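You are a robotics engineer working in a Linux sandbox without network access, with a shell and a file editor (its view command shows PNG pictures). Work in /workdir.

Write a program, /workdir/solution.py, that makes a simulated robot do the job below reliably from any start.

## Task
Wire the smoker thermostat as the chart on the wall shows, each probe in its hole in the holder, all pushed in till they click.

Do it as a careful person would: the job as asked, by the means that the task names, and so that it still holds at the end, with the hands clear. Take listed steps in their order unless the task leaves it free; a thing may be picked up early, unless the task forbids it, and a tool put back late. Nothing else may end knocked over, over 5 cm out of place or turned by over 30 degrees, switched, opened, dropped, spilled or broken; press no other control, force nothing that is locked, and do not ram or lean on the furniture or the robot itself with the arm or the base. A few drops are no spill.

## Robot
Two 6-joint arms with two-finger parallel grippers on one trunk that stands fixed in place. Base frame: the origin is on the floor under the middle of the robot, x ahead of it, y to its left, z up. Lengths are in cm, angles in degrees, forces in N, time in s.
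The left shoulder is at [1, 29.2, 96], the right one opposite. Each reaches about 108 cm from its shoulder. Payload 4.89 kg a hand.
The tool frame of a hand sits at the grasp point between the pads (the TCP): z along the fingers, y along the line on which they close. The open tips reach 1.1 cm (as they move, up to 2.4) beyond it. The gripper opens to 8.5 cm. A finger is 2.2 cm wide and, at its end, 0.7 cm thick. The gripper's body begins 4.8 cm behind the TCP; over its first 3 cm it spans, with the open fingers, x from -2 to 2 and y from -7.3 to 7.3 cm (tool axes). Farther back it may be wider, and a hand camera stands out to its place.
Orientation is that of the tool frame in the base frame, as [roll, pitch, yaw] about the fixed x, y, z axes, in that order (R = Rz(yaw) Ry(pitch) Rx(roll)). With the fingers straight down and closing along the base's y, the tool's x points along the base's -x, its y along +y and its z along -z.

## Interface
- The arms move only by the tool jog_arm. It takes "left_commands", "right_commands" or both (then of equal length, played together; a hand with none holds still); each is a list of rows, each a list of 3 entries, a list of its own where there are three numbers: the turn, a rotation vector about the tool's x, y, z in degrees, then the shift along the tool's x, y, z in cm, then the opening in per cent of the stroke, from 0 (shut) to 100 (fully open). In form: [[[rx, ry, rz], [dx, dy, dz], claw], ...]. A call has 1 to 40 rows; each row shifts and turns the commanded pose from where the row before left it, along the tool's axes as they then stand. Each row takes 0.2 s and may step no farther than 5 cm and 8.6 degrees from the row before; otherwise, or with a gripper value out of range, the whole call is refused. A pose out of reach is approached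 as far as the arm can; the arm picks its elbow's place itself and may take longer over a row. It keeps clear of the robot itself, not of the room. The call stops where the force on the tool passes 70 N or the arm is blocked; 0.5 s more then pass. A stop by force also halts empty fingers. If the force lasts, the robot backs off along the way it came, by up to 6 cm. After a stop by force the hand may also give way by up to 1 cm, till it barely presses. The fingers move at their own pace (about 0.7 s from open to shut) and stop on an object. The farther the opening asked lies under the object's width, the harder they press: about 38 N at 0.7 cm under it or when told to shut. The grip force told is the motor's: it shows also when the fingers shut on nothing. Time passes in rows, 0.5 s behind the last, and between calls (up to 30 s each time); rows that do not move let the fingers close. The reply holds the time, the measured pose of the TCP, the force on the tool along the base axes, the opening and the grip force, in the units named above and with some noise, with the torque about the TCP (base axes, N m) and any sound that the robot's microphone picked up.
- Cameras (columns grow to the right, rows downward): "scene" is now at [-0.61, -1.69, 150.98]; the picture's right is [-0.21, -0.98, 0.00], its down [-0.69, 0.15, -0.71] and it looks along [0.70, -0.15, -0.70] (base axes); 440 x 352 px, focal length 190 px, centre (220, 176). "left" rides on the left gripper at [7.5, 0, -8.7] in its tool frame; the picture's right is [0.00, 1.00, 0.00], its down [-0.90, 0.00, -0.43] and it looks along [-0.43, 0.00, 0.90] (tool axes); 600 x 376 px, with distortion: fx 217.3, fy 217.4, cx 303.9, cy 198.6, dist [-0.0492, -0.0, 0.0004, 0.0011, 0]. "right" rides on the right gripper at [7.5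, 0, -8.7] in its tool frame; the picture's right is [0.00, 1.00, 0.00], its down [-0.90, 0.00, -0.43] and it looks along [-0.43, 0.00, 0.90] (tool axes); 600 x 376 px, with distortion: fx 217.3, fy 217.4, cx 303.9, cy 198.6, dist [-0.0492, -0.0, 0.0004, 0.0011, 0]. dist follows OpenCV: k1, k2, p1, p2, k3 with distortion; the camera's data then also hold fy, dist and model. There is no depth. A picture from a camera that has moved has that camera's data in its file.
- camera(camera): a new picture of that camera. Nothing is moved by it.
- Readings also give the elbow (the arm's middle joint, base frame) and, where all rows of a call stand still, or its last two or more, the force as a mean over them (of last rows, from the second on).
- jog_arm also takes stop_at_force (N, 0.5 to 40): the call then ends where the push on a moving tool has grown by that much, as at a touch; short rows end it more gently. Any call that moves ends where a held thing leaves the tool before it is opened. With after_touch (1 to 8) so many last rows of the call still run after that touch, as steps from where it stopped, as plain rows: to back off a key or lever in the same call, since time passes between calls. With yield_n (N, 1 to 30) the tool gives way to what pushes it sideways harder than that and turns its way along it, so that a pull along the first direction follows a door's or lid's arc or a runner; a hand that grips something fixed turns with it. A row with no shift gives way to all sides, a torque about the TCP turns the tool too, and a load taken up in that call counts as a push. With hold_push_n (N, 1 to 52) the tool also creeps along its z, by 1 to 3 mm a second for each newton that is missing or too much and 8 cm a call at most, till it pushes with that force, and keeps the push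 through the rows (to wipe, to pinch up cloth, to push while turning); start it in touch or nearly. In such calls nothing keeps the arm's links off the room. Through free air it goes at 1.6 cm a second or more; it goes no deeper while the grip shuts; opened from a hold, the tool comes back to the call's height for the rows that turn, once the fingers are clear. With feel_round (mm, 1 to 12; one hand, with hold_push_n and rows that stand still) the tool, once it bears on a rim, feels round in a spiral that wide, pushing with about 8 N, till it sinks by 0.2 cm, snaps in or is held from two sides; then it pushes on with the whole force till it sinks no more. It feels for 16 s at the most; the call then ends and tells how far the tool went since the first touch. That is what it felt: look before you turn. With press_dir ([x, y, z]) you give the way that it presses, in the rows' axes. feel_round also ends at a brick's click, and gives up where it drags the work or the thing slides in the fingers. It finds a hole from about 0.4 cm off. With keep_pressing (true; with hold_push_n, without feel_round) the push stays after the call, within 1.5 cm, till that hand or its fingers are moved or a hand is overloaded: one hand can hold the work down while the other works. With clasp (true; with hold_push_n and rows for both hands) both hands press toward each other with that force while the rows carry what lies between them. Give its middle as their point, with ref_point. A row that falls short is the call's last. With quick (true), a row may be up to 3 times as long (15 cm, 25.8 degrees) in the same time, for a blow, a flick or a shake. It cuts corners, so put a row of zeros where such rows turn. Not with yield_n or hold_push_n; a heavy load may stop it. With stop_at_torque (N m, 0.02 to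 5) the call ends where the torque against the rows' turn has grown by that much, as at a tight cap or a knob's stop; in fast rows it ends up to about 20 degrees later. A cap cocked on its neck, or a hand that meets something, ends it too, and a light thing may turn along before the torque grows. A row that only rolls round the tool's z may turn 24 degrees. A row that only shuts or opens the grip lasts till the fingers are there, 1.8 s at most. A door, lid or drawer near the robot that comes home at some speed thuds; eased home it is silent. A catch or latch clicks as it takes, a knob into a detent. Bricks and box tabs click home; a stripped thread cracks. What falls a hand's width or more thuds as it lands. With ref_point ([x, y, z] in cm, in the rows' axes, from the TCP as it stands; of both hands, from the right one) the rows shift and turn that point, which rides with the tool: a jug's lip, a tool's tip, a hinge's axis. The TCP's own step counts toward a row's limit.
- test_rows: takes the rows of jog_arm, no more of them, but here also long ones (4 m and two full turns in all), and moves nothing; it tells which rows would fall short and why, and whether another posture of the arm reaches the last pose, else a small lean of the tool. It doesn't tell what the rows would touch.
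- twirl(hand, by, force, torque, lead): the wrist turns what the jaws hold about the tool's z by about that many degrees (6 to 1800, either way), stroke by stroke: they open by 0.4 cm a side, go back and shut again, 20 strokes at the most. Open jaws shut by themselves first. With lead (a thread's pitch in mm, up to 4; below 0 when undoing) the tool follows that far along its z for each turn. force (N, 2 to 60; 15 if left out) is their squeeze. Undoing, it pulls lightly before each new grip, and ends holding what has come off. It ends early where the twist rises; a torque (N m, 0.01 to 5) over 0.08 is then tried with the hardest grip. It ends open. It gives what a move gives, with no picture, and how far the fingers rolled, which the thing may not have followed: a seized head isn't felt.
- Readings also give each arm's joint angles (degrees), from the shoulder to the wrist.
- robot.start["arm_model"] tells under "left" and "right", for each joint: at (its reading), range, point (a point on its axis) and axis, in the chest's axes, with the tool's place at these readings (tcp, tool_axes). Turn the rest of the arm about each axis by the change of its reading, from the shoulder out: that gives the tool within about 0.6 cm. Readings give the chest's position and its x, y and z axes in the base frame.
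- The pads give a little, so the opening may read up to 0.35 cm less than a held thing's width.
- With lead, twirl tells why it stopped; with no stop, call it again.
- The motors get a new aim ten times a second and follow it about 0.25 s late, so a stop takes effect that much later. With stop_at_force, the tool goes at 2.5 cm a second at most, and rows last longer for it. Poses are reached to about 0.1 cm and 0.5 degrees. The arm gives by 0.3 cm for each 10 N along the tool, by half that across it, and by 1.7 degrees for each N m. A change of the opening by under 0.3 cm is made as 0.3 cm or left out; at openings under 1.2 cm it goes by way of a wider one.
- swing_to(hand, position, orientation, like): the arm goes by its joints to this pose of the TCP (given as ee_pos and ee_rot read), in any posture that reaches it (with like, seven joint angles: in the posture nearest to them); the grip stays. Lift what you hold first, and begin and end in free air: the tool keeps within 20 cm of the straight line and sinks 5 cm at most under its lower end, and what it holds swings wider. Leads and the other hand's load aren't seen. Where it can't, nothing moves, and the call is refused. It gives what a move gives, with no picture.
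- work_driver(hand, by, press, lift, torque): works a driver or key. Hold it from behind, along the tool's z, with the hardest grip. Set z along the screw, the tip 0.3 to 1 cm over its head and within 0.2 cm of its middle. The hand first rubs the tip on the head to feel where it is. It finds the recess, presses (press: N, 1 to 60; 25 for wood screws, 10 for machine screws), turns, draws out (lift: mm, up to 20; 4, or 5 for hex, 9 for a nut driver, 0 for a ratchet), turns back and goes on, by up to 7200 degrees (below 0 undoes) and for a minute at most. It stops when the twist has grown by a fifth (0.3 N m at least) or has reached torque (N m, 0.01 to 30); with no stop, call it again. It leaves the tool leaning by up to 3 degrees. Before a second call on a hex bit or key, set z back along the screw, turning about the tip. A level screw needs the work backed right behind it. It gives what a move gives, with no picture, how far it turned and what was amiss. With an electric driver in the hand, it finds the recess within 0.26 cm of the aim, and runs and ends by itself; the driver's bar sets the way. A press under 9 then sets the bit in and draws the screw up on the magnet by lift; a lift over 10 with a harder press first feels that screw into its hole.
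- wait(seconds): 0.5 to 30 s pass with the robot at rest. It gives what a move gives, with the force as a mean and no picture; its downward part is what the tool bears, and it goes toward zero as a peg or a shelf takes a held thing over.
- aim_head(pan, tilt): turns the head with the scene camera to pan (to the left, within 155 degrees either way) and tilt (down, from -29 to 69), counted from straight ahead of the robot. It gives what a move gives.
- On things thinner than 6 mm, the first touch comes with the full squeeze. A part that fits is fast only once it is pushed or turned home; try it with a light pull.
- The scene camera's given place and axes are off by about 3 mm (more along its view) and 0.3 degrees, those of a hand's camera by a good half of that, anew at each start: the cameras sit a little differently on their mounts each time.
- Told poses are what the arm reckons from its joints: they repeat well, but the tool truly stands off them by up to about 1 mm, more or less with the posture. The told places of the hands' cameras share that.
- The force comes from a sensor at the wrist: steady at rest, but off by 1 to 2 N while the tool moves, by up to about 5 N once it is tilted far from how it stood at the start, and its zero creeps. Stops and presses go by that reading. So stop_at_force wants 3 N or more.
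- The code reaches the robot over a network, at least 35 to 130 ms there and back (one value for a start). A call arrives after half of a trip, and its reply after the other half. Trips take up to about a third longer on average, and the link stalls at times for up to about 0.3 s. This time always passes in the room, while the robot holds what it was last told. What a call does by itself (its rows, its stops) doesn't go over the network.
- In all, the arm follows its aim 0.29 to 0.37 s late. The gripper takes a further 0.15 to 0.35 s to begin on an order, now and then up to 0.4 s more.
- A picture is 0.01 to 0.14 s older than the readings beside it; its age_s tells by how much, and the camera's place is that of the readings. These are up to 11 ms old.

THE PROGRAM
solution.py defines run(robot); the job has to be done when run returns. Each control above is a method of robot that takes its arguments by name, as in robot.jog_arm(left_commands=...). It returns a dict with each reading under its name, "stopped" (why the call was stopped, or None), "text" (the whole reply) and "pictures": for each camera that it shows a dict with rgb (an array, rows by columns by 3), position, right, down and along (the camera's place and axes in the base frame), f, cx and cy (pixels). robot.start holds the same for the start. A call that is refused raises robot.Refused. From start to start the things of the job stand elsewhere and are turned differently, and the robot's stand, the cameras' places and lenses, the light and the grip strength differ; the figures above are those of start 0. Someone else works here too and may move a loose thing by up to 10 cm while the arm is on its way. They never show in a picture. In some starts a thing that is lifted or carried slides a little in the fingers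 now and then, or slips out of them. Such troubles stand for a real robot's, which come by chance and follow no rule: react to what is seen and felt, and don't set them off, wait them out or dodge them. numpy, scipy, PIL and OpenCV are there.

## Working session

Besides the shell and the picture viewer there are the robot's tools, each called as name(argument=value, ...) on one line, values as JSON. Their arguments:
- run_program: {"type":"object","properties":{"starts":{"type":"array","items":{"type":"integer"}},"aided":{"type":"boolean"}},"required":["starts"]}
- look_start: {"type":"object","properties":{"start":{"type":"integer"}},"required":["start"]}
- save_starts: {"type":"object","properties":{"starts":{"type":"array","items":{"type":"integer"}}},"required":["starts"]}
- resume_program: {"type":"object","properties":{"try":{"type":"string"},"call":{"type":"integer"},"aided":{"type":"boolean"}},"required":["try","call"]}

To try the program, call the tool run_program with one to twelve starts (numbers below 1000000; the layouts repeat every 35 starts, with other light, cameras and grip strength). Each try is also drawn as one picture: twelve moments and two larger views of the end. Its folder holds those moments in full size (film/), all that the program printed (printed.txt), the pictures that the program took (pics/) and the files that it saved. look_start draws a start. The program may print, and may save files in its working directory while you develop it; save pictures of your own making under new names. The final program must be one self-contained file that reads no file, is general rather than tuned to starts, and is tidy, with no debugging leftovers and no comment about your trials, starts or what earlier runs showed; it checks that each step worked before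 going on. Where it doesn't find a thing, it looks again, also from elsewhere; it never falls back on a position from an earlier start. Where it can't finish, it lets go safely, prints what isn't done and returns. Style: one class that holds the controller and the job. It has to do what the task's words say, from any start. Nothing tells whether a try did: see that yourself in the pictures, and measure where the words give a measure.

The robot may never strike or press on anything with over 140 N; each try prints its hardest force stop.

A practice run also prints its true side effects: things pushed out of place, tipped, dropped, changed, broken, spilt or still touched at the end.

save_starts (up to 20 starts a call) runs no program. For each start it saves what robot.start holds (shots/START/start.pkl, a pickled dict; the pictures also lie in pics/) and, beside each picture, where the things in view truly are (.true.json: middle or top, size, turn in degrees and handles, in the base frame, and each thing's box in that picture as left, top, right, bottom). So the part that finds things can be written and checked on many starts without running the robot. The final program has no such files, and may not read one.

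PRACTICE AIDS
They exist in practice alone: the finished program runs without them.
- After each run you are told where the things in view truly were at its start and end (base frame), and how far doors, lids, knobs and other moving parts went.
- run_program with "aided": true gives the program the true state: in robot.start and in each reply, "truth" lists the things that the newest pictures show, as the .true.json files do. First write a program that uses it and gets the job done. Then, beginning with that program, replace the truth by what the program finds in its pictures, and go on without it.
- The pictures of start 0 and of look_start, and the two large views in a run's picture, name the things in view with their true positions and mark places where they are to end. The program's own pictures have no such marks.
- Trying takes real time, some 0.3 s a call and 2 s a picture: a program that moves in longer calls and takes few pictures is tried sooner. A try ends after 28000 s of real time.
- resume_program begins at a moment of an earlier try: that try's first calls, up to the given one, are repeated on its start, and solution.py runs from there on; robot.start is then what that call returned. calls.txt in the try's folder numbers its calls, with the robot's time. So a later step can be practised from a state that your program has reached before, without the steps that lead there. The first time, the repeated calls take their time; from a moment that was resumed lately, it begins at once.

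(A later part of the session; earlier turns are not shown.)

View /workdir/tmp/a.png

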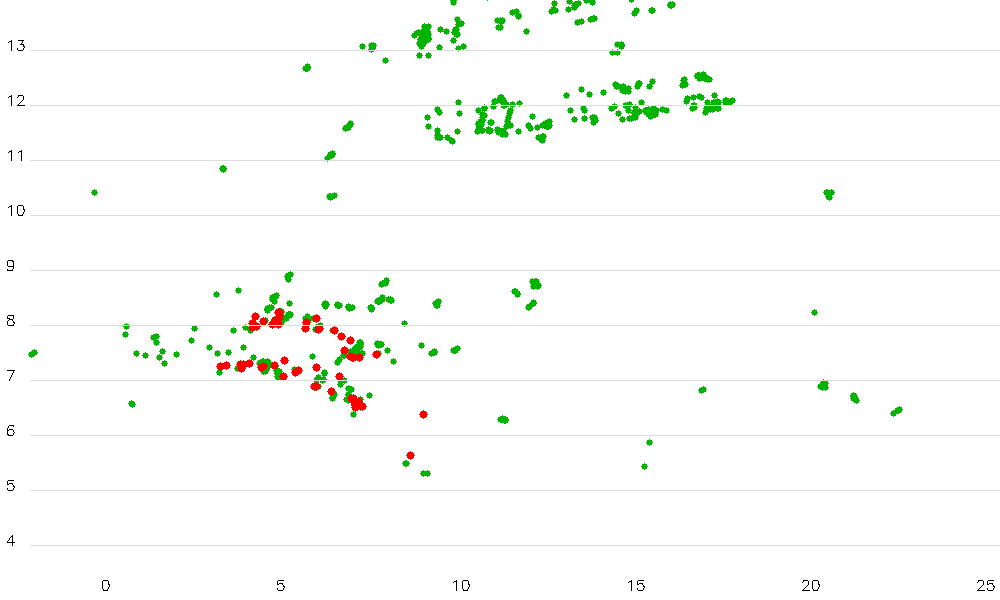

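```bash
cd /workdir && cat mk.sh && cat tmp/dev.py && wc -l main.py
```

```text
#!/bin/bash
cd /workdir; cat main.py tmp/dev.py > solution.py; python3 -c "import ast;ast.parse(open('solution.py').read())"


# ---------------------------------------------------------------- dev layer (not part of the final program)
import pickle, traceback, time
np.set_printoptions(precision=2, suppress=True, linewidth=200)
LOG = open("log.txt", "w")
def log(*a):
    print(*a, file=LOG, flush=True)

class Spy:
    def __init__(s, robot):
        s.r = robot; s.start = robot.start; s.Refused = robot.Refused; s.n = 0; s.pic = -1; s.truth = None
    def __getattr__(s, name):
        f = getattr(s.r, name)
        def call(**k):
            r = f(**k); s.n += 1
            if s.n == 750: raise RuntimeError('dev limit')
            if name == "camera":
                s.pic += 1; s.last = r; s.truth = r.get("truth")
            return r
        return call

def true_ends(c):
    o = []
    T = c.robot.truth
    if isinstance(T, dict): T = T.get("things", [])
    for t in T or []:
        col, k = (t["name"].split() + [""])[:2]
        if k in ("plug", "probe"):
            h = np.radians(t["yaw"] + 90); d = np.array([np.cos(h), np.sin(h), 0]); pin = round(t["size"][2] - 4, 1)
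            for sg in (1, -1):
                o.append(dict(col=col, pin=pin, c=(np.array(t["centre"]) + sg * d * (1 - pin) / 2 - c.origin) @ c.axes, h=t["yaw"] + 90 * sg, tilt=t["tilt"]))
    return o

def show(x):
    if isinstance(x, SimpleNamespace) and hasattr(x, "rotation"):
        return (f"grip[{getattr(x,'hand','?')} {x.end.colour}->{getattr(x,'socket','?')} at {x.place} h{x.heading:.0f} skew{ThermostatWiring.wrap(x.heading-x.flip-x.end.heading):.0f} t{x.tilt:.0f} "
                f"en{np.linalg.norm(x.entry):.1f} cov{getattr(x,'covered','?')} flip{x.flip} behind{x.behind} op{x.opening} direct{int(x.direct)} cost{x.cost:.1f}]")
    if isinstance(x, SimpleNamespace) and hasattr(x, "match"):
        return f"end[{x.colour} {x.place} h{x.heading:.0f} p{x.pitch:.0f} m{x.match:.2f} pin{x.long_pin:.2f}]"
    if isinstance(x, SimpleNamespace): return "view"
    if isinstance(x, (list, tuple)): return "(" + ", ".join(map(show, x)) + ")"
    return str(x)

class Dev(ThermostatWiring):
    def jog(s, hand, steps, **o):
        ok = super().jog(hand, steps, **o)
        p, R = s.pose(hand); st = s.state
        log(f"   . #{s.robot.n} t{st['clock']:.0f} {hand[0]} n{len(steps)} g{o.get('stop_at_force','-')} p{p} h{np.degrees(np.arctan2(-R[0,1],R[1,1])):.0f} F{np.round(st[hand+'_contact_force'],1)} op{st[hand+'_opening']:.2f}",
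            ("STOP " + (str(st["stopped"])[:60] if "force on the tool change" in str(st["stopped"]) else str(st["stopped"]))) if st["stopped"] else "", st.get("heard") or "")
        return ok
    def look(s, hand):
        v = super().look(hand)
        v.id = s.robot.pic
        pickle.dump(dict(pic=s.robot.last["pictures"][hand], hand=hand, state={k: x for k, x in s.state.items() if k not in ("pictures",)},
                         origin=s.origin, axes=s.axes, seated=set(s.seated), truth=s.robot.truth), open(f"v{v.id:03d}.pkl", "wb"))
        log(f"  look v{v.id:03d} #{s.robot.n} {hand} {v.tool[0]}")
        return v
    def sight(s, grip, y, z):
        if z == 1.2:
            v = s.look(grip.hand); hp = s.held_place(grip)
            T = [t for t in true_ends(s) if t["col"] == grip.end.colour and abs(s.wrap(t["h"])) < 90]
            if T:
                t = min(T, key=lambda t: np.linalg.norm(t["c"] - hp))
                log("  inhand", grip.socket, "off", t["c"] - hp - [s.GRIP_BACK, 0, 0], "h", s.wrap(t["h"]), "tilt", t["tilt"])
    def find_ends(s, views, colour, *a):
        E = super().find_ends(views, colour, *a)
        T = [t for t in true_ends(s) if t["col"] == colour]
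        for e in E:
            x = ""
            if T:
                t = min(T, key=lambda t: np.linalg.norm(t["c"] - e.place) + abs(s.wrap(e.heading - t["h"])) / 200)
                x = f"true pin{t['pin']} err{e.place - t['c']} dh{s.wrap(e.heading - t['h']):.0f} tilt{t['tilt']}"
            log("  found", show(e), x)
        if not E: log("  found nothing", colour, [(t["c"], t["h"]) for t in T])
        return E

def traced(name):
    base = getattr(ThermostatWiring, name)
    def f(s, *a, **k):
        if name not in QUIET: log(f"> {name} #{s.robot.n}", *map(show, a))
        r = base(s, *a, **k)
        log(f"< {name} #{s.robot.n}", show(r))
        return r
    setattr(Dev, name, f)
QUIET = ("plan", "fit_sockets", "find_battery", "approach", "pick", "push_home")
for name in "make_room wire search plan approach pick insert push_home put_down fit_sockets find_battery locate inspect press_again drag_back".split():
    if hasattr(ThermostatWiring, name): traced(name)

def run(robot):
    c = Dev(Spy(robot))
    try:
        c.run()
    except Exception:
        traceback.print_exc(); log(traceback.format_exc())
    log("origin", c.origin, c.socket_shifts)
    print("calls", c.robot.n, "pics", c.robot.pic + 1, "clock", c.state["clock"])
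956 main.py
```

```bash
cd /workdir && sed -n 1,480p main.py
```

```text
"""Wire the smoker thermostat as the chart on the wall shows.

Lengths are in cm, angles in degrees, forces in N. Once the row of devices is found, all
geometry is in the bench frame: its origin lies on the bench top under the PIT socket,
x points into the sockets, y to the left and z up.
"""
from itertools import product
from types import SimpleNamespace

import cv2
import numpy as np
from scipy.optimize import least_squares
from scipy.spatial.transform import Rotation


class ThermostatWiring:
    # The wall chart: each lead's thermostat socket and its other socket, in working order.
    CHART = {"blue": ("FLAT", "HOLDER C"), "yellow": ("POINT", "HOLDER A"), "red": ("PIT", "HOLDER B"),
             "white": ("FAN", "BLOWER"), "black": ("POWER", "BATTERY")}

    # The sockets: place along the row of devices, and length of the pin that each one takes.
    BARREL, JACK, PROBE = 1.0, 1.4, 5.0
    SOCKETS = {"BATTERY": (26.0, BARREL), "BLOWER": (15.8, BARREL), "POWER": (7.6, BARREL), "FAN": (3.8, BARREL),
               "PIT": (0.0, JACK), "FLAT": (-3.8, JACK), "POINT": (-7.6, JACK),
               "HOLDER A": (-14.1, PROBE), "HOLDER B": (-18.3, PROBE), "HOLDER C": (-22.5, PROBE)}
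    SOCKET_HEIGHT = 5.0
    BENCH_HEIGHT = 74.0
    SIDING = -35.0, -29.5   # where the two ends of a lead may wait, to the right of all sockets

    # Fixed things to keep clear of, each as its lowest and highest corner.
    DEVICES = [((0, 21.7, 0), (9.7, 30.2, 8.5)), ((0, 11.3, 0), (12, 20.2, 12)), ((3, 13, 0), (9, 18.5, 16)),
               ((0, -10, 0), (13, 10, 12)), ((0, -24.8, 0), (9.7, -11.8, 8.5))]
    BENCH = ((-26.3, -53, -9), (20.5, 35.3, 9))
    ROOM = [((21.5, -99, -99), (99, 99, 199)), ((-199, -99, -99), (99, -56, 199)),
            ((-199, -99, -99), (-38, -44, 199)), ((-45, 39, 0), (22, 99, 5))]

    # A lead's end, measured from the middle of its handle: boot, handle and pin in a line.
    HANDLE, HANDLE_RADIUS, BOOT, BOOT_RADIUS, CABLE_RADIUS = 1.5, 0.68, 1.0, 0.36, 0.19

    PROBE_SIGN = 0.065      # least contrast of a probe's rod against the wood

    # The gripper.
    STROKE, FINGER_REACH = 8.5, 2.46
    TILT = 15.0             # forward lean of the fingers on a plug that is to be pushed in
    GRIP_BACK = 0.25        # the pads sit this far behind the handle's middle
    CAMERA = np.array([7.5, 0.0, -8.7])
    HOVER, CARRY, CLEAR, CRUISE = 7.0, 9.0, 15.5, 21.0

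    # Forces at which a move ends: in transit, at a touch, trying a pin, and pushing a plug home.
    GUARD, TOUCH, POKE, PUSH = 6.0, 5.0, 9.0, 30.0

    # Where to try the pin (y, z): first on the plain front over the socket, then round its expected place.
    SEARCH = [(0, 1.2), (0, 0), (0.3, 0), (-0.3, 0), (0.15, 0.26), (-0.15, 0.26), (-0.15, -0.26), (0.15, -0.26),
              (0.55, 0), (-0.55, 0), (0, 0.52), (0, -0.52), (0, 0.8)]

    def __init__(self, robot):
        self.robot = robot
        self.state = robot.start
        self.arms = robot.start["arm_model"]
        self.chest = np.array(robot.start["chest position"]), np.array(robot.start["chest axes"]).T
        self.origin, self.axes = np.array([0.0, 0.0, self.BENCH_HEIGHT]), np.eye(3)
        self.aim = {hand: self.pose(hand) for hand in self.arms}
        self.opening = dict.fromkeys(self.arms, self.STROKE)
        self.socket_shifts = []
        self.working = None
        self.seated, self.doubtful = set(), set()
        self.clicked = False
        self.random = np.random.default_rng(0)

    # ------------------------------------------------------------------ moving

    @staticmethod
    def attitude(heading, tilt):
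        """Fingers down and leaning by tilt toward the heading, with the hand camera trailing."""
        return Rotation.from_euler("yz", [180 - tilt, heading], degrees=True).as_matrix()

    @staticmethod
    def heading_of(rotation):
        return np.degrees(np.arctan2(-rotation[0, 1], rotation[1, 1]))

    @staticmethod
    def direction(heading, pitch=0.0):
        heading, pitch = np.radians([heading, pitch])
        return np.array([np.cos(heading) * np.cos(pitch), np.sin(heading) * np.cos(pitch), np.sin(pitch)])

    @staticmethod
    def wrap(angle):
        return (angle + 180.0) % 360.0 - 180.0

    def pose(self, hand):
        turn = Rotation.from_euler("xyz", self.state[hand + "_ee_rot"], degrees=True).as_matrix()
        return (np.array(self.state[hand + "_ee_pos"]) - self.origin) @ self.axes, self.axes.T @ turn

    def jog(self, hand, steps, **options):
        """Play (turn, shift) steps with the present opening; tells whether they ran to their end."""
        claw = 100 * self.opening[hand] / self.STROKE
        rows = [[list(map(float, turn)), list(map(float, shift)), claw] for turn, shift in steps]
        for first in range(0, len(rows), 40):
            self.state = self.robot.jog_arm(**{hand + "_commands": rows[first:first + 40]}, **options)
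            heard = str(self.state.get("heard"))
            self.clicked |= "snap" in heard or "click" in heard
            # A snagged cable may have loosened any plug that is in.
            if "pop" in heard or self.state["stopped"] and options.get("stop_at_force") in (None, self.GUARD):
                self.doubtful |= self.seated
            if self.state["stopped"]:
                self.aim[hand] = self.pose(hand)
                return False
        return True

    def move(self, hand, position, rotation=None, guard=None, step=3.0):
        """Go in a straight line, with a guard only till the force grows by that much."""
        start, frame = self.aim[hand]
        rotation = frame if rotation is None else rotation
        shift = position - start
        turn = Rotation.from_matrix(frame.T @ rotation).as_rotvec(degrees=True)
        count = int(max(np.linalg.norm(shift) / step, np.linalg.norm(turn) / (4 if guard else 7))) + 1
        steps = []
        for _ in range(count):
            steps.append((turn / count, frame.T @ shift / count))
            frame = frame @ Rotation.from_rotvec(turn / count, degrees=True).as_matrix()
        if not self.jog(hand, steps, **({"stop_at_force": guard} if guard else {})):
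            return False
        # The pose told scatters round the commanded one, so the aim follows it only in part.
        reached, frame = self.pose(hand)
        miss, twist = reached - position, Rotation.from_matrix(frame @ rotation.T).as_rotvec()
        gain = 0.3 if np.linalg.norm(miss) < 0.25 and np.linalg.norm(twist) < 0.02 else 1.0
        self.aim[hand] = position + gain * miss, Rotation.from_rotvec(gain * twist).as_matrix() @ rotation
        return np.linalg.norm(miss) < 1.0

    def shift(self, hand, by, **options):
        return self.move(hand, self.aim[hand][0] + by, **options)

    def set_opening(self, hand, opening):
        if opening != self.opening[hand]:
            self.opening[hand] = opening
            self.jog(hand, [(np.zeros(3), np.zeros(3))])

    def rise(self, hand):
        """Draw the hand out backward along its fingers till it is over the devices."""
        for _ in range(4):
            position, rotation = self.aim[hand]
            if position[2] > self.CLEAR - 1:
                return
            if not self.shift(hand, rotation[:, 2] / rotation[2, 2] * (self.CLEAR - position[2]), guard=self.GUARD):
                self.give_way(hand)

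    def give_way(self, hand):
        """Follow the pull of a cable that has caught on the hand, as far as there is room."""
        pull = np.array(self.state[hand + "_contact_force"]) @ self.axes * [1, 1, 0]
        position, rotation = self.aim[hand]
        if np.linalg.norm(pull) > 1.5:
            position = position + 2 * pull / np.linalg.norm(pull)
            if self.hand_clearance(position, rotation, self.state[hand + "_opening"]) > 0.3:
                self.move(hand, position, guard=self.GUARD)

    def travel(self, hand, position, rotation):
        """Take the empty hand to a pose, going over the devices and with the other hand out of the way."""
        if self.working not in (None, hand):
            self.park(self.working)
        self.working = hand
        self.rise(hand)
        start, frame = self.aim[hand]
        above = np.array([position[0], position[1], max(position[2], self.CLEAR)])
        headings = self.heading_of(frame), self.heading_of(rotation)
        if np.ptp(headings) > 170:
            self.move(hand, (start + above) / 2, self.attitude(np.mean(headings), 5))
        if not self.move(hand, above, rotation):
            return False
        return above[2] == position[2] or self.move(hand, position, guard=self.TOUCH)

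    def park(self, hand):
        self.rise(hand)
        self.move(hand, np.array([-28.0, 46.0 if hand == "left" else -22.0, 33.0]), self.attitude(0, 0))
        self.working = None

    # ------------------------------------------------------------------ reach and clearance

    def chain(self, hand, angles):
        """The tool's pose, and a point on each joint's axis and that axis, in the chest's frame."""
        arm = self.arms[hand]
        points, axes = np.array(arm["point"]), np.array(arm["axis"])
        turns = Rotation.from_rotvec(axes * (angles - arm["at"])[:, None], degrees=True).as_matrix()
        frame, offset = np.eye(3), np.zeros(3)
        for joint, turn in enumerate(turns):
            point = points[joint].copy()
            points[joint], axes[joint] = frame @ point + offset, frame @ axes[joint]
            offset, frame = offset + frame @ (point - turn @ point), frame @ turn
        return frame @ arm["tcp"] + offset, frame @ np.transpose(arm["tool_axes"]), points, axes

    def posture(self, hand, position, rotation):
        """Joint angles and joint places for a pose, or None if the arm doesn't reach it with ease."""
        chest, chest_axes = self.chest
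        goal = (self.axes @ position + self.origin - chest) @ chest_axes
        goal_frame = chest_axes.T @ self.axes @ rotation
        heading = self.heading_of(goal_frame)
        angles = np.array([10.0, 40.0, 0.0, 80.0, 125.0, 90.0, 10 + (heading if hand == "left" else -heading)])
        for _ in range(25):
            tool, frame, points, axes = self.chain(hand, angles)
            error = np.r_[goal - tool, 30 * Rotation.from_matrix(goal_frame @ frame.T).as_rotvec()]
            if np.linalg.norm(error) < 0.1:
                low, high = np.transpose(self.arms[hand]["range"])
                if angles[3] < 22 or np.any((low < high) & ((angles < low + 4) | (angles > high - 4))):
                    return None
                return angles, (points @ chest_axes.T + chest - self.origin) @ self.axes
            jacobian = np.vstack([np.cross(axes, tool - points).T, 30 * axes.T])
            change = np.degrees(np.linalg.solve(jacobian.T @ jacobian + 0.5 * np.eye(7), jacobian.T @ error))
            angles = angles + change * min(1.0, 20 / np.abs(change).max())
        return None

    def outline(self, z, opening):
        """Half the gripper's size along the tool's x and y at the tool's z."""
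        levels, gap = [-24, -14, -8.5, -7.8, -5.5, -3, -1.4, 0.5, self.FINGER_REACH], opening / 2
        return (np.interp(z, levels, [5, 4, 3.8, 2, 2, 1.9, 1.4, 1.1, 1.1]),
                np.interp(z, levels, [5, 4, 6.3, *[6.3 + gap / 4] * 2, gap + 3.8, gap + 1.9, gap + 1.2, gap + 0.7]))

    def hull(self, opening):
        """Points on the gripper and its camera, in the tool's frame."""
        z = np.r_[np.linspace(self.FINGER_REACH, -9, 13), -11, -14, -19, -24]
        deep, wide = self.outline(z, opening)
        sides = [np.c_[i * deep, j * wide, z] for i, j in product((-1, 0, 1), (-1, -0.5, 0, 0.5, 1))]
        return np.vstack([*sides, list(product((6, 10), (-2.5, 2.5), (-7.5, -13)))])

    @staticmethod
    def distance(points, boxes):
        """Each point's distance from the nearest box, below zero inside one."""
        low, high = np.transpose(np.array(boxes, float), (1, 0, 2))
        out = np.maximum(low - points[:, None], points[:, None] - high)
        return (np.linalg.norm(np.maximum(out, 0), axis=2) + np.minimum(out.max(2), 0)).min(1)

    def seated_plugs(self):
        return [((-4.5, y - 0.7, 4.2), (0, y + 0.7, 5.7)) for y, _ in map(self.SOCKETS.get, self.seated)]

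    def hand_clearance(self, position, rotation, opening):
        points = self.hull(opening) @ rotation.T + position
        return self.distance(points, self.DEVICES + self.ROOM + self.seated_plugs()).min()

    def arm_cost(self, hand, position, rotation):
        """How strained the arm is at a pose; infinite if it is out of reach or too near the room."""
        posture = self.posture(hand, position, rotation)
        if posture is None:
            return np.inf
        angles, points = posture
        links = np.vstack([np.linspace(points[3], points[4], 12), points[5:]])
        radii = np.r_[7.0, np.full(10, 5.0), 6.5, 6.0, 6.0]
        room = (self.distance(links, self.ROOM + self.DEVICES) - radii).min()
        return np.inf if room < 1.0 else max(0.0, 3.0 - room) + max(0.0, 50 - angles[3]) / 8

    # ------------------------------------------------------------------ pictures

    def look(self, hand):
        """A picture of the hand's camera, with the camera's and the tool's pose in the bench frame."""
        picture = self.robot.camera(camera=hand)["pictures"][hand]
        return SimpleNamespace(
            log=np.log(cv2.GaussianBlur(picture["rgb"].astype(np.float32), (0, 0), 0.7) + 6),
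            eye=(picture["position"] - self.origin) @ self.axes,
            frame=np.array([picture["right"], picture["down"], picture["along"]]) @ self.axes,
            lens=np.array([[picture["f"], 0, picture["cx"]], [0, picture.get("fy", picture["f"]), picture["cy"]],
                           [0, 0, 1.0]]),
            dist=np.array(picture.get("dist", np.zeros(5)), float), tool=self.pose(hand),
            opening=self.state[hand + "_opening"])

    @staticmethod
    def project(view, points):
        x, y, z = np.moveaxis((points - view.eye) @ view.frame.T, -1, 0)
        x, y = x / np.maximum(z, 1e-3), y / np.maximum(z, 1e-3)
        k1, k2, p1, p2, k3 = view.dist
        r = np.minimum(x * x + y * y, 5.0)
        scale = 1 + r * (k1 + r * (k2 + r * k3))
        x, y = x * scale + 2 * p1 * x * y + p2 * (r + 2 * x * x), y * scale + p1 * (r + 2 * y * y) + 2 * p2 * x * y
        return x * view.lens[0, 0] + view.lens[0, 2], y * view.lens[1, 1] + view.lens[1, 2]

    @staticmethod
    def rays(view, u, v):
        flat = cv2.undistortPoints(np.c_[u, v].astype(float)[:, None], view.lens, view.dist)[:, 0]
        rays = np.c_[flat, np.ones(len(flat))] @ view.frame
        return rays / np.linalg.norm(rays, axis=1, keepdims=True)

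    def sample(self, view, layer, points):
        """A picture layer's values at a two-dimensional array of points."""
        u, v = self.project(view, points)
        return cv2.remap(layer, u.astype(np.float32), v.astype(np.float32), cv2.INTER_LINEAR)

    def visible(self, view, points):
        """Which points lie in the picture and not behind the gripper."""
        u, v = self.project(view, points)
        seen = (u > 1) & (v > 1) & (u < view.log.shape[1] - 2) & (v < view.log.shape[0] - 2)
        position, rotation = view.tool
        eye, sight = (view.eye - position) @ rotation, (points - view.eye) @ rotation
        for plane in (2.0, 1.1, 0.0, -1.1):
            share = (plane - eye[0]) / np.minimum(sight[..., 0], -1e-6)
            y, z = np.abs(eye[1] + share * sight[..., 1]), eye[2] + share * sight[..., 2]
            deep, wide = self.outline(z, view.opening)
            gap = (y < view.opening / 2 - 0.25) & (z > -3.6)
            seen &= (share > 1) | (z > self.FINGER_REACH + 0.3) | (y > wide + 0.4) | (deep < plane) | gap
        return seen

    @staticmethod
    def raster(x, y, z):
        return np.squeeze(np.stack(np.meshgrid(x, y, z, indexing="ij"), -1))

    def open_bench(self, view, screens):
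        """The pixels that show the bench top or what is on it, rather than the gripper or one of the screens."""
        rows, columns = np.indices(view.log.shape[:2])
        rays = self.rays(view, columns.ravel(), rows.ravel())
        points = view.eye + rays * (view.eye[2] - self.HANDLE_RADIUS) / np.maximum(-rays[:, 2:], 1e-3)
        seen = self.visible(view, points) & (self.distance(points, [self.BENCH]) < 0)
        for low, high in screens:
            planes = (np.array([np.subtract(low, 0.25), np.add(high, 0.25)])[:, None] - view.eye) / (rays + 1e-9)
            seen &= planes.min(0).max(1) > planes.max(0).min(1)
        return seen.reshape(rows.shape).astype(np.float32)

    def classify(self, view, with_seated=False):
        """Add to the view how much each pixel looks like each lead, judged against the wood round it."""
        view.bench = self.open_bench(view, self.DEVICES + ([] if with_seated else self.seated_plugs()))
        red, green, blue = np.moveaxis(view.log, -1, 0)
        features = np.dstack([red - green, blue - green, view.log.max(2)])
        off = features - np.median(features[view.bench > 0], axis=0)
        wood = view.bench * (np.abs(off[..., 0]) < 0.09) * (np.abs(off[..., 1] + 0.03) < 0.15) * (off[..., 2] > -1.5)
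        near = cv2.GaussianBlur(off * wood[..., None], (0, 0), 9) / (cv2.GaussianBlur(wood, (0, 0), 9) + 1e-4)[..., None]
        a, b, light = np.moveaxis(off - near, -1, 0)

        def ramp(value, low, high):
            return np.clip((value - low) / (high - low), 0, 1).astype(np.float32) * view.bench

        plain = ramp(a, -0.45, -0.33) * ramp(a, 0.2, 0.08) * ramp(b, 0.68, 0.54) * ramp(b, -0.25, -0.1)
        view.grey = np.clip(b, -0.1, 0.4).astype(np.float32) * plain
        view.dark = plain * ramp(light, -0.3, -0.75)
        sheen = ramp(b - a, 0.28, 0.4) * cv2.morphologyEx(view.dark, cv2.MORPH_CLOSE, np.ones((9, 9)))
        view.paint = {"red": ramp(a, 0.12, 0.5), "blue": ramp(b - a, 0.6, 1.1), "yellow": ramp(b, -0.1, -0.42),
                      "white": plain * ramp(b - a, 0.14, 0.42) * ramp(light, -0.35, -0.12),
                      "black": np.maximum(view.dark * ramp(b - a, 0.03, 0.25), sheen)}
        view.clutter = np.max(list(view.paint.values()), axis=0)
        return view

    @staticmethod
    def foreign(view, colour):
        """How much each pixel looks like a coloured lead other than this one."""
        return np.max([view.paint[other] for other in ("red", "blue", "yellow") if other != colour], axis=0)

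    def unveiled(self, view, colour):
        """A colour's layer, filled in from round about where another lead hides what is under it."""
        bare = 1 - cv2.dilate((self.foreign(view, colour) > 0.4).astype(np.float32), np.ones((3, 3)))
        around = cv2.GaussianBlur(view.paint[colour] * bare, (0, 0), 3) / (cv2.GaussianBlur(bare, (0, 0), 3) + 1e-2)
        return np.where(bare > 0, view.paint[colour], around)

    # ------------------------------------------------------------------ finding the sockets

    def find_battery(self, view):
        """The middle of the green battery's lower front edge, or None."""
        red, green, blue = np.moveaxis(view.log, -1, 0)
        mask = ((green - red > 0.03) & (green - blue > 0.2) & (green > 3.3)).astype(np.uint8)
        count, labels, stats, _ = cv2.connectedComponentsWithStats(cv2.morphologyEx(mask, cv2.MORPH_OPEN, np.ones((3, 3))))
        blobs = [labels == label for label in range(1, count) if stats[label, cv2.CC_STAT_AREA] > 150]
        for blob in sorted(blobs, key=lambda blob: -np.mean((green - red)[blob])):
            rays = self.rays(view, *np.nonzero(blob)[::-1])
            if rays[:, 2].max() > -0.1:
                continue
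            foot, top = (view.eye + rays * (height - view.eye[2]) / rays[:, 2:] for height in (0.0, 8.5))
            front, back = np.percentile(foot[:, 0], 0.5), np.percentile(top[:, 0], 99.5)
            right, left = np.percentile(foot[foot[:, 0] < front + 2, 1], [1, 99])
            if 6.5 < left - right < 10.5 and 7.5 < back - front < 12:
                return np.array([front, (left + right) / 2, 0.0])
        return None

    def find_holes(self, view):
        """Rays to the dark round spots on the device fronts."""
        scale = 20
        face = self.raster(0.0, np.arange(-30, 34, 1 / scale), self.SOCKET_HEIGHT + np.arange(-3.5, 3.5, 1 / scale))
        light = cv2.GaussianBlur(self.sample(view, view.log[..., 1], face), (0, 0), 0.1 * scale)
        turns = np.radians(np.arange(0, 360, 30))
        ring = [np.roll(light, np.round(0.7 * scale * np.array([np.cos(t), np.sin(t)])).astype(int), (0, 1)) for t in turns]
        spot = np.min(ring, axis=0) - light - (np.max(ring, axis=0) - np.min(ring, axis=0)) / 2
        clear = cv2.erode(self.visible(view, face).astype(np.uint8), np.ones((19, 19)), borderValue=0)
        holes = []
        for i, j in np.argwhere((spot == cv2.dilate(spot, np.ones((21, 21)))) & (spot > 0.08) & (clear > 0)):
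            patch = np.s_[i - 9:i + 10, j - 9:j + 10]
            depth = light[patch].max() - light[patch]
            weight = np.maximum(depth - depth[9, 9] / 2, 0)
            holes.append(np.tensordot(weight, face[patch]) / weight.sum() - view.eye)
        return np.reshape([hole / np.linalg.norm(hole) for hole in holes], (-1, 3))

    def socket_place(self, name):
        return np.array([0.0, self.SOCKETS[name][0], self.SOCKET_HEIGHT])

    def fit_sockets(self, views):
        """Shift and turn of the row of sockets that explain the holes in the views, or None."""
        sockets = np.array([self.socket_place(name) for name in self.SOCKETS])
        found = [(view.eye, ray) for view in views for ray in self.find_holes(view)]
        if len(found) < 6:
            return None
        eyes, rays = map(np.array, zip(*found))

        def misses(guess):
            turn = Rotation.from_euler("z", guess[3], degrees=True).as_matrix()
            along = rays @ turn
            start = (eyes - guess[:3]) @ turn
            gaps = (start - along * start[:, :1] / along[:, :1])[:, None, 1:] - sockets[:, 1:]
            return gaps[np.arange(len(gaps)), np.linalg.norm(gaps, axis=2).argmin(1)]

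        guess = min(((0.3 * x, 0.3 * y, 0, 0) for x, y in product(range(-8, 9), range(-6, 7))),
                    key=lambda guess: np.minimum(np.linalg.norm(misses(guess), axis=1), 0.7).sum())
        guess = least_squares(lambda guess: misses(guess).ravel(), guess, loss="cauchy", f_scale=0.08).x
        matched = np.linalg.norm(misses(guess), axis=1) < 0.2
        return guess if matched.sum() >= 6 and abs(guess[2]) < 0.8 else None

    def socket_views(self, hand, back):
        self.set_opening(hand, self.STROKE)
        for y in (21.0, 6.0) if hand == "left" else (-2.0, -16.0):
            if self.travel(hand, np.array([-back, y, 10.5]), self.attitude(0, 28)):
                yield self.look(hand)

    def reframe(self, change):
        """Shift the bench frame by x and y and turn it by the last entry of the change."""
        self.origin = self.origin + self.axes @ [change[0], change[1], 0]
        self.axes = self.axes @ Rotation.from_euler("z", change[-1], degrees=True).as_matrix()
        self.aim = {hand: self.pose(hand) for hand in self.arms}

    def locate(self):
        """Set the bench frame: roughly by the green battery, then by the sockets themselves."""
        for x, y in ((58, 8), (54, 22), (54, -4), (45, 10)):
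            self.travel("left", np.array([x, y, self.BENCH_HEIGHT + 27]) - self.origin, self.attitude(0, 25))
            battery = self.find_battery(self.look("left"))
            if battery is None:
                continue
            self.reframe(battery - [0, self.SOCKETS["BATTERY"][0], 0])
            fit = self.fit_sockets(self.socket_views("left", 11.0))
            if fit is None:
                continue
            self.reframe(fit)
            # The other hand's camera errs in its own way, so the mean of the two is the better guess.
            fit = self.fit_sockets(self.socket_views("right", 9.0))
            if fit is not None:
                self.reframe(fit / 2)
            return
        raise RuntimeError("the sockets were not found")

    # ------------------------------------------------------------------ finding the ends of a lead

    def spot_ends(self, view, colour, centre, reach):
        """Rough places and headings of that colour's handles within reach of the centre."""
        scale = 6
        x = np.arange(max(centre[0] - reach - 4, -33), min(centre[0] + reach + 4, 21), 1 / scale)
        y = np.arange(max(centre[1] - reach - 4, -56), min(centre[1] + reach + 4, 46), 1 / scale)
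        bench = self.raster(x, y, self.HANDLE_RADIUS)
        paint, dark = (self.sample(view, layer, bench) for layer in (self.unveiled(view, colour), view.dark))
        dx, dy = np.mgrid[-4 * scale:4 * scale + 1, -4 * scale:4 * scale + 1] / scale
        scores = []
        for heading in range(0, 360, 10):
            cos, sin, _ = self.direction(heading)
            along, across = dx * cos + dy * sin, np.abs(dy * cos - dx * sin)

            def band(first, last, inner, outer):
                inside = (along > first) & (along < last) & (across >= inner) & (across < outer)
                return inside / inside.sum()

            body = (band(-1.4, 1.4, 0, 0.55) - 0.8 * band(-1.4, 1.4, 0.95, 1.4) - 0.25 * band(1.9, 3.0, 0, 0.5)
                    + 0.15 * band(-3.8, -2.7, 0, 0.25))
            boot = 0.3 * band(-2.4, -1.6, 0, 0.3) - 0.15 * band(1.6, 2.4, 0, 0.3)
            scores.append(cv2.filter2D(paint, -1, body) + cv2.filter2D(dark, -1, boot))
        best, headings = np.max(scores, axis=0), 10.0 * np.argmax(scores, axis=0)
        flat = bench.reshape(-1, 3)
        free = (self.distance(flat, self.DEVICES) > 0.3) & (np.linalg.norm(flat[:, :2] - centre[:2], axis=1) < reach)
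        best *= (free & (self.distance(flat, [self.BENCH]) < 0)).reshape(best.shape)
        peaks = np.argwhere((best == cv2.dilate(best, np.ones((13, 13)))) & (best > 0.45))
        return [SimpleNamespace(colour=colour, place=bench[i, j], heading=self.wrap(headings[i, j]), pitch=0.0)
                for i, j in sorted(peaks, key=lambda peak: -best[tuple(peak)])[:4]]

    def cover(self, eye, rays, place, axis, blur):
        """How far the handle, the boot and the start of the cable each fill the pixels with these rays."""
        cos = rays @ axis
        sin = np.sqrt(np.maximum(1 - cos ** 2, 1e-4))
        across = np.abs(np.cross(rays, axis) @ (eye - place)) / sin
        along = ((eye - place) @ axis - cos * (rays @ (eye - place))) / sin

        def rod(first, last, radius):
            cap = np.abs(cos) * np.sqrt(np.maximum(radius ** 2 - across ** 2, 1e-3))
            past = np.abs(along - sin * (first + last) / 2) - sin * (last - first) / 2 - cap
            return (1 - np.tanh((across - radius) / blur)) * (1 - np.tanh(past / blur)) / 4

        rear = -self.HANDLE - self.BOOT
```

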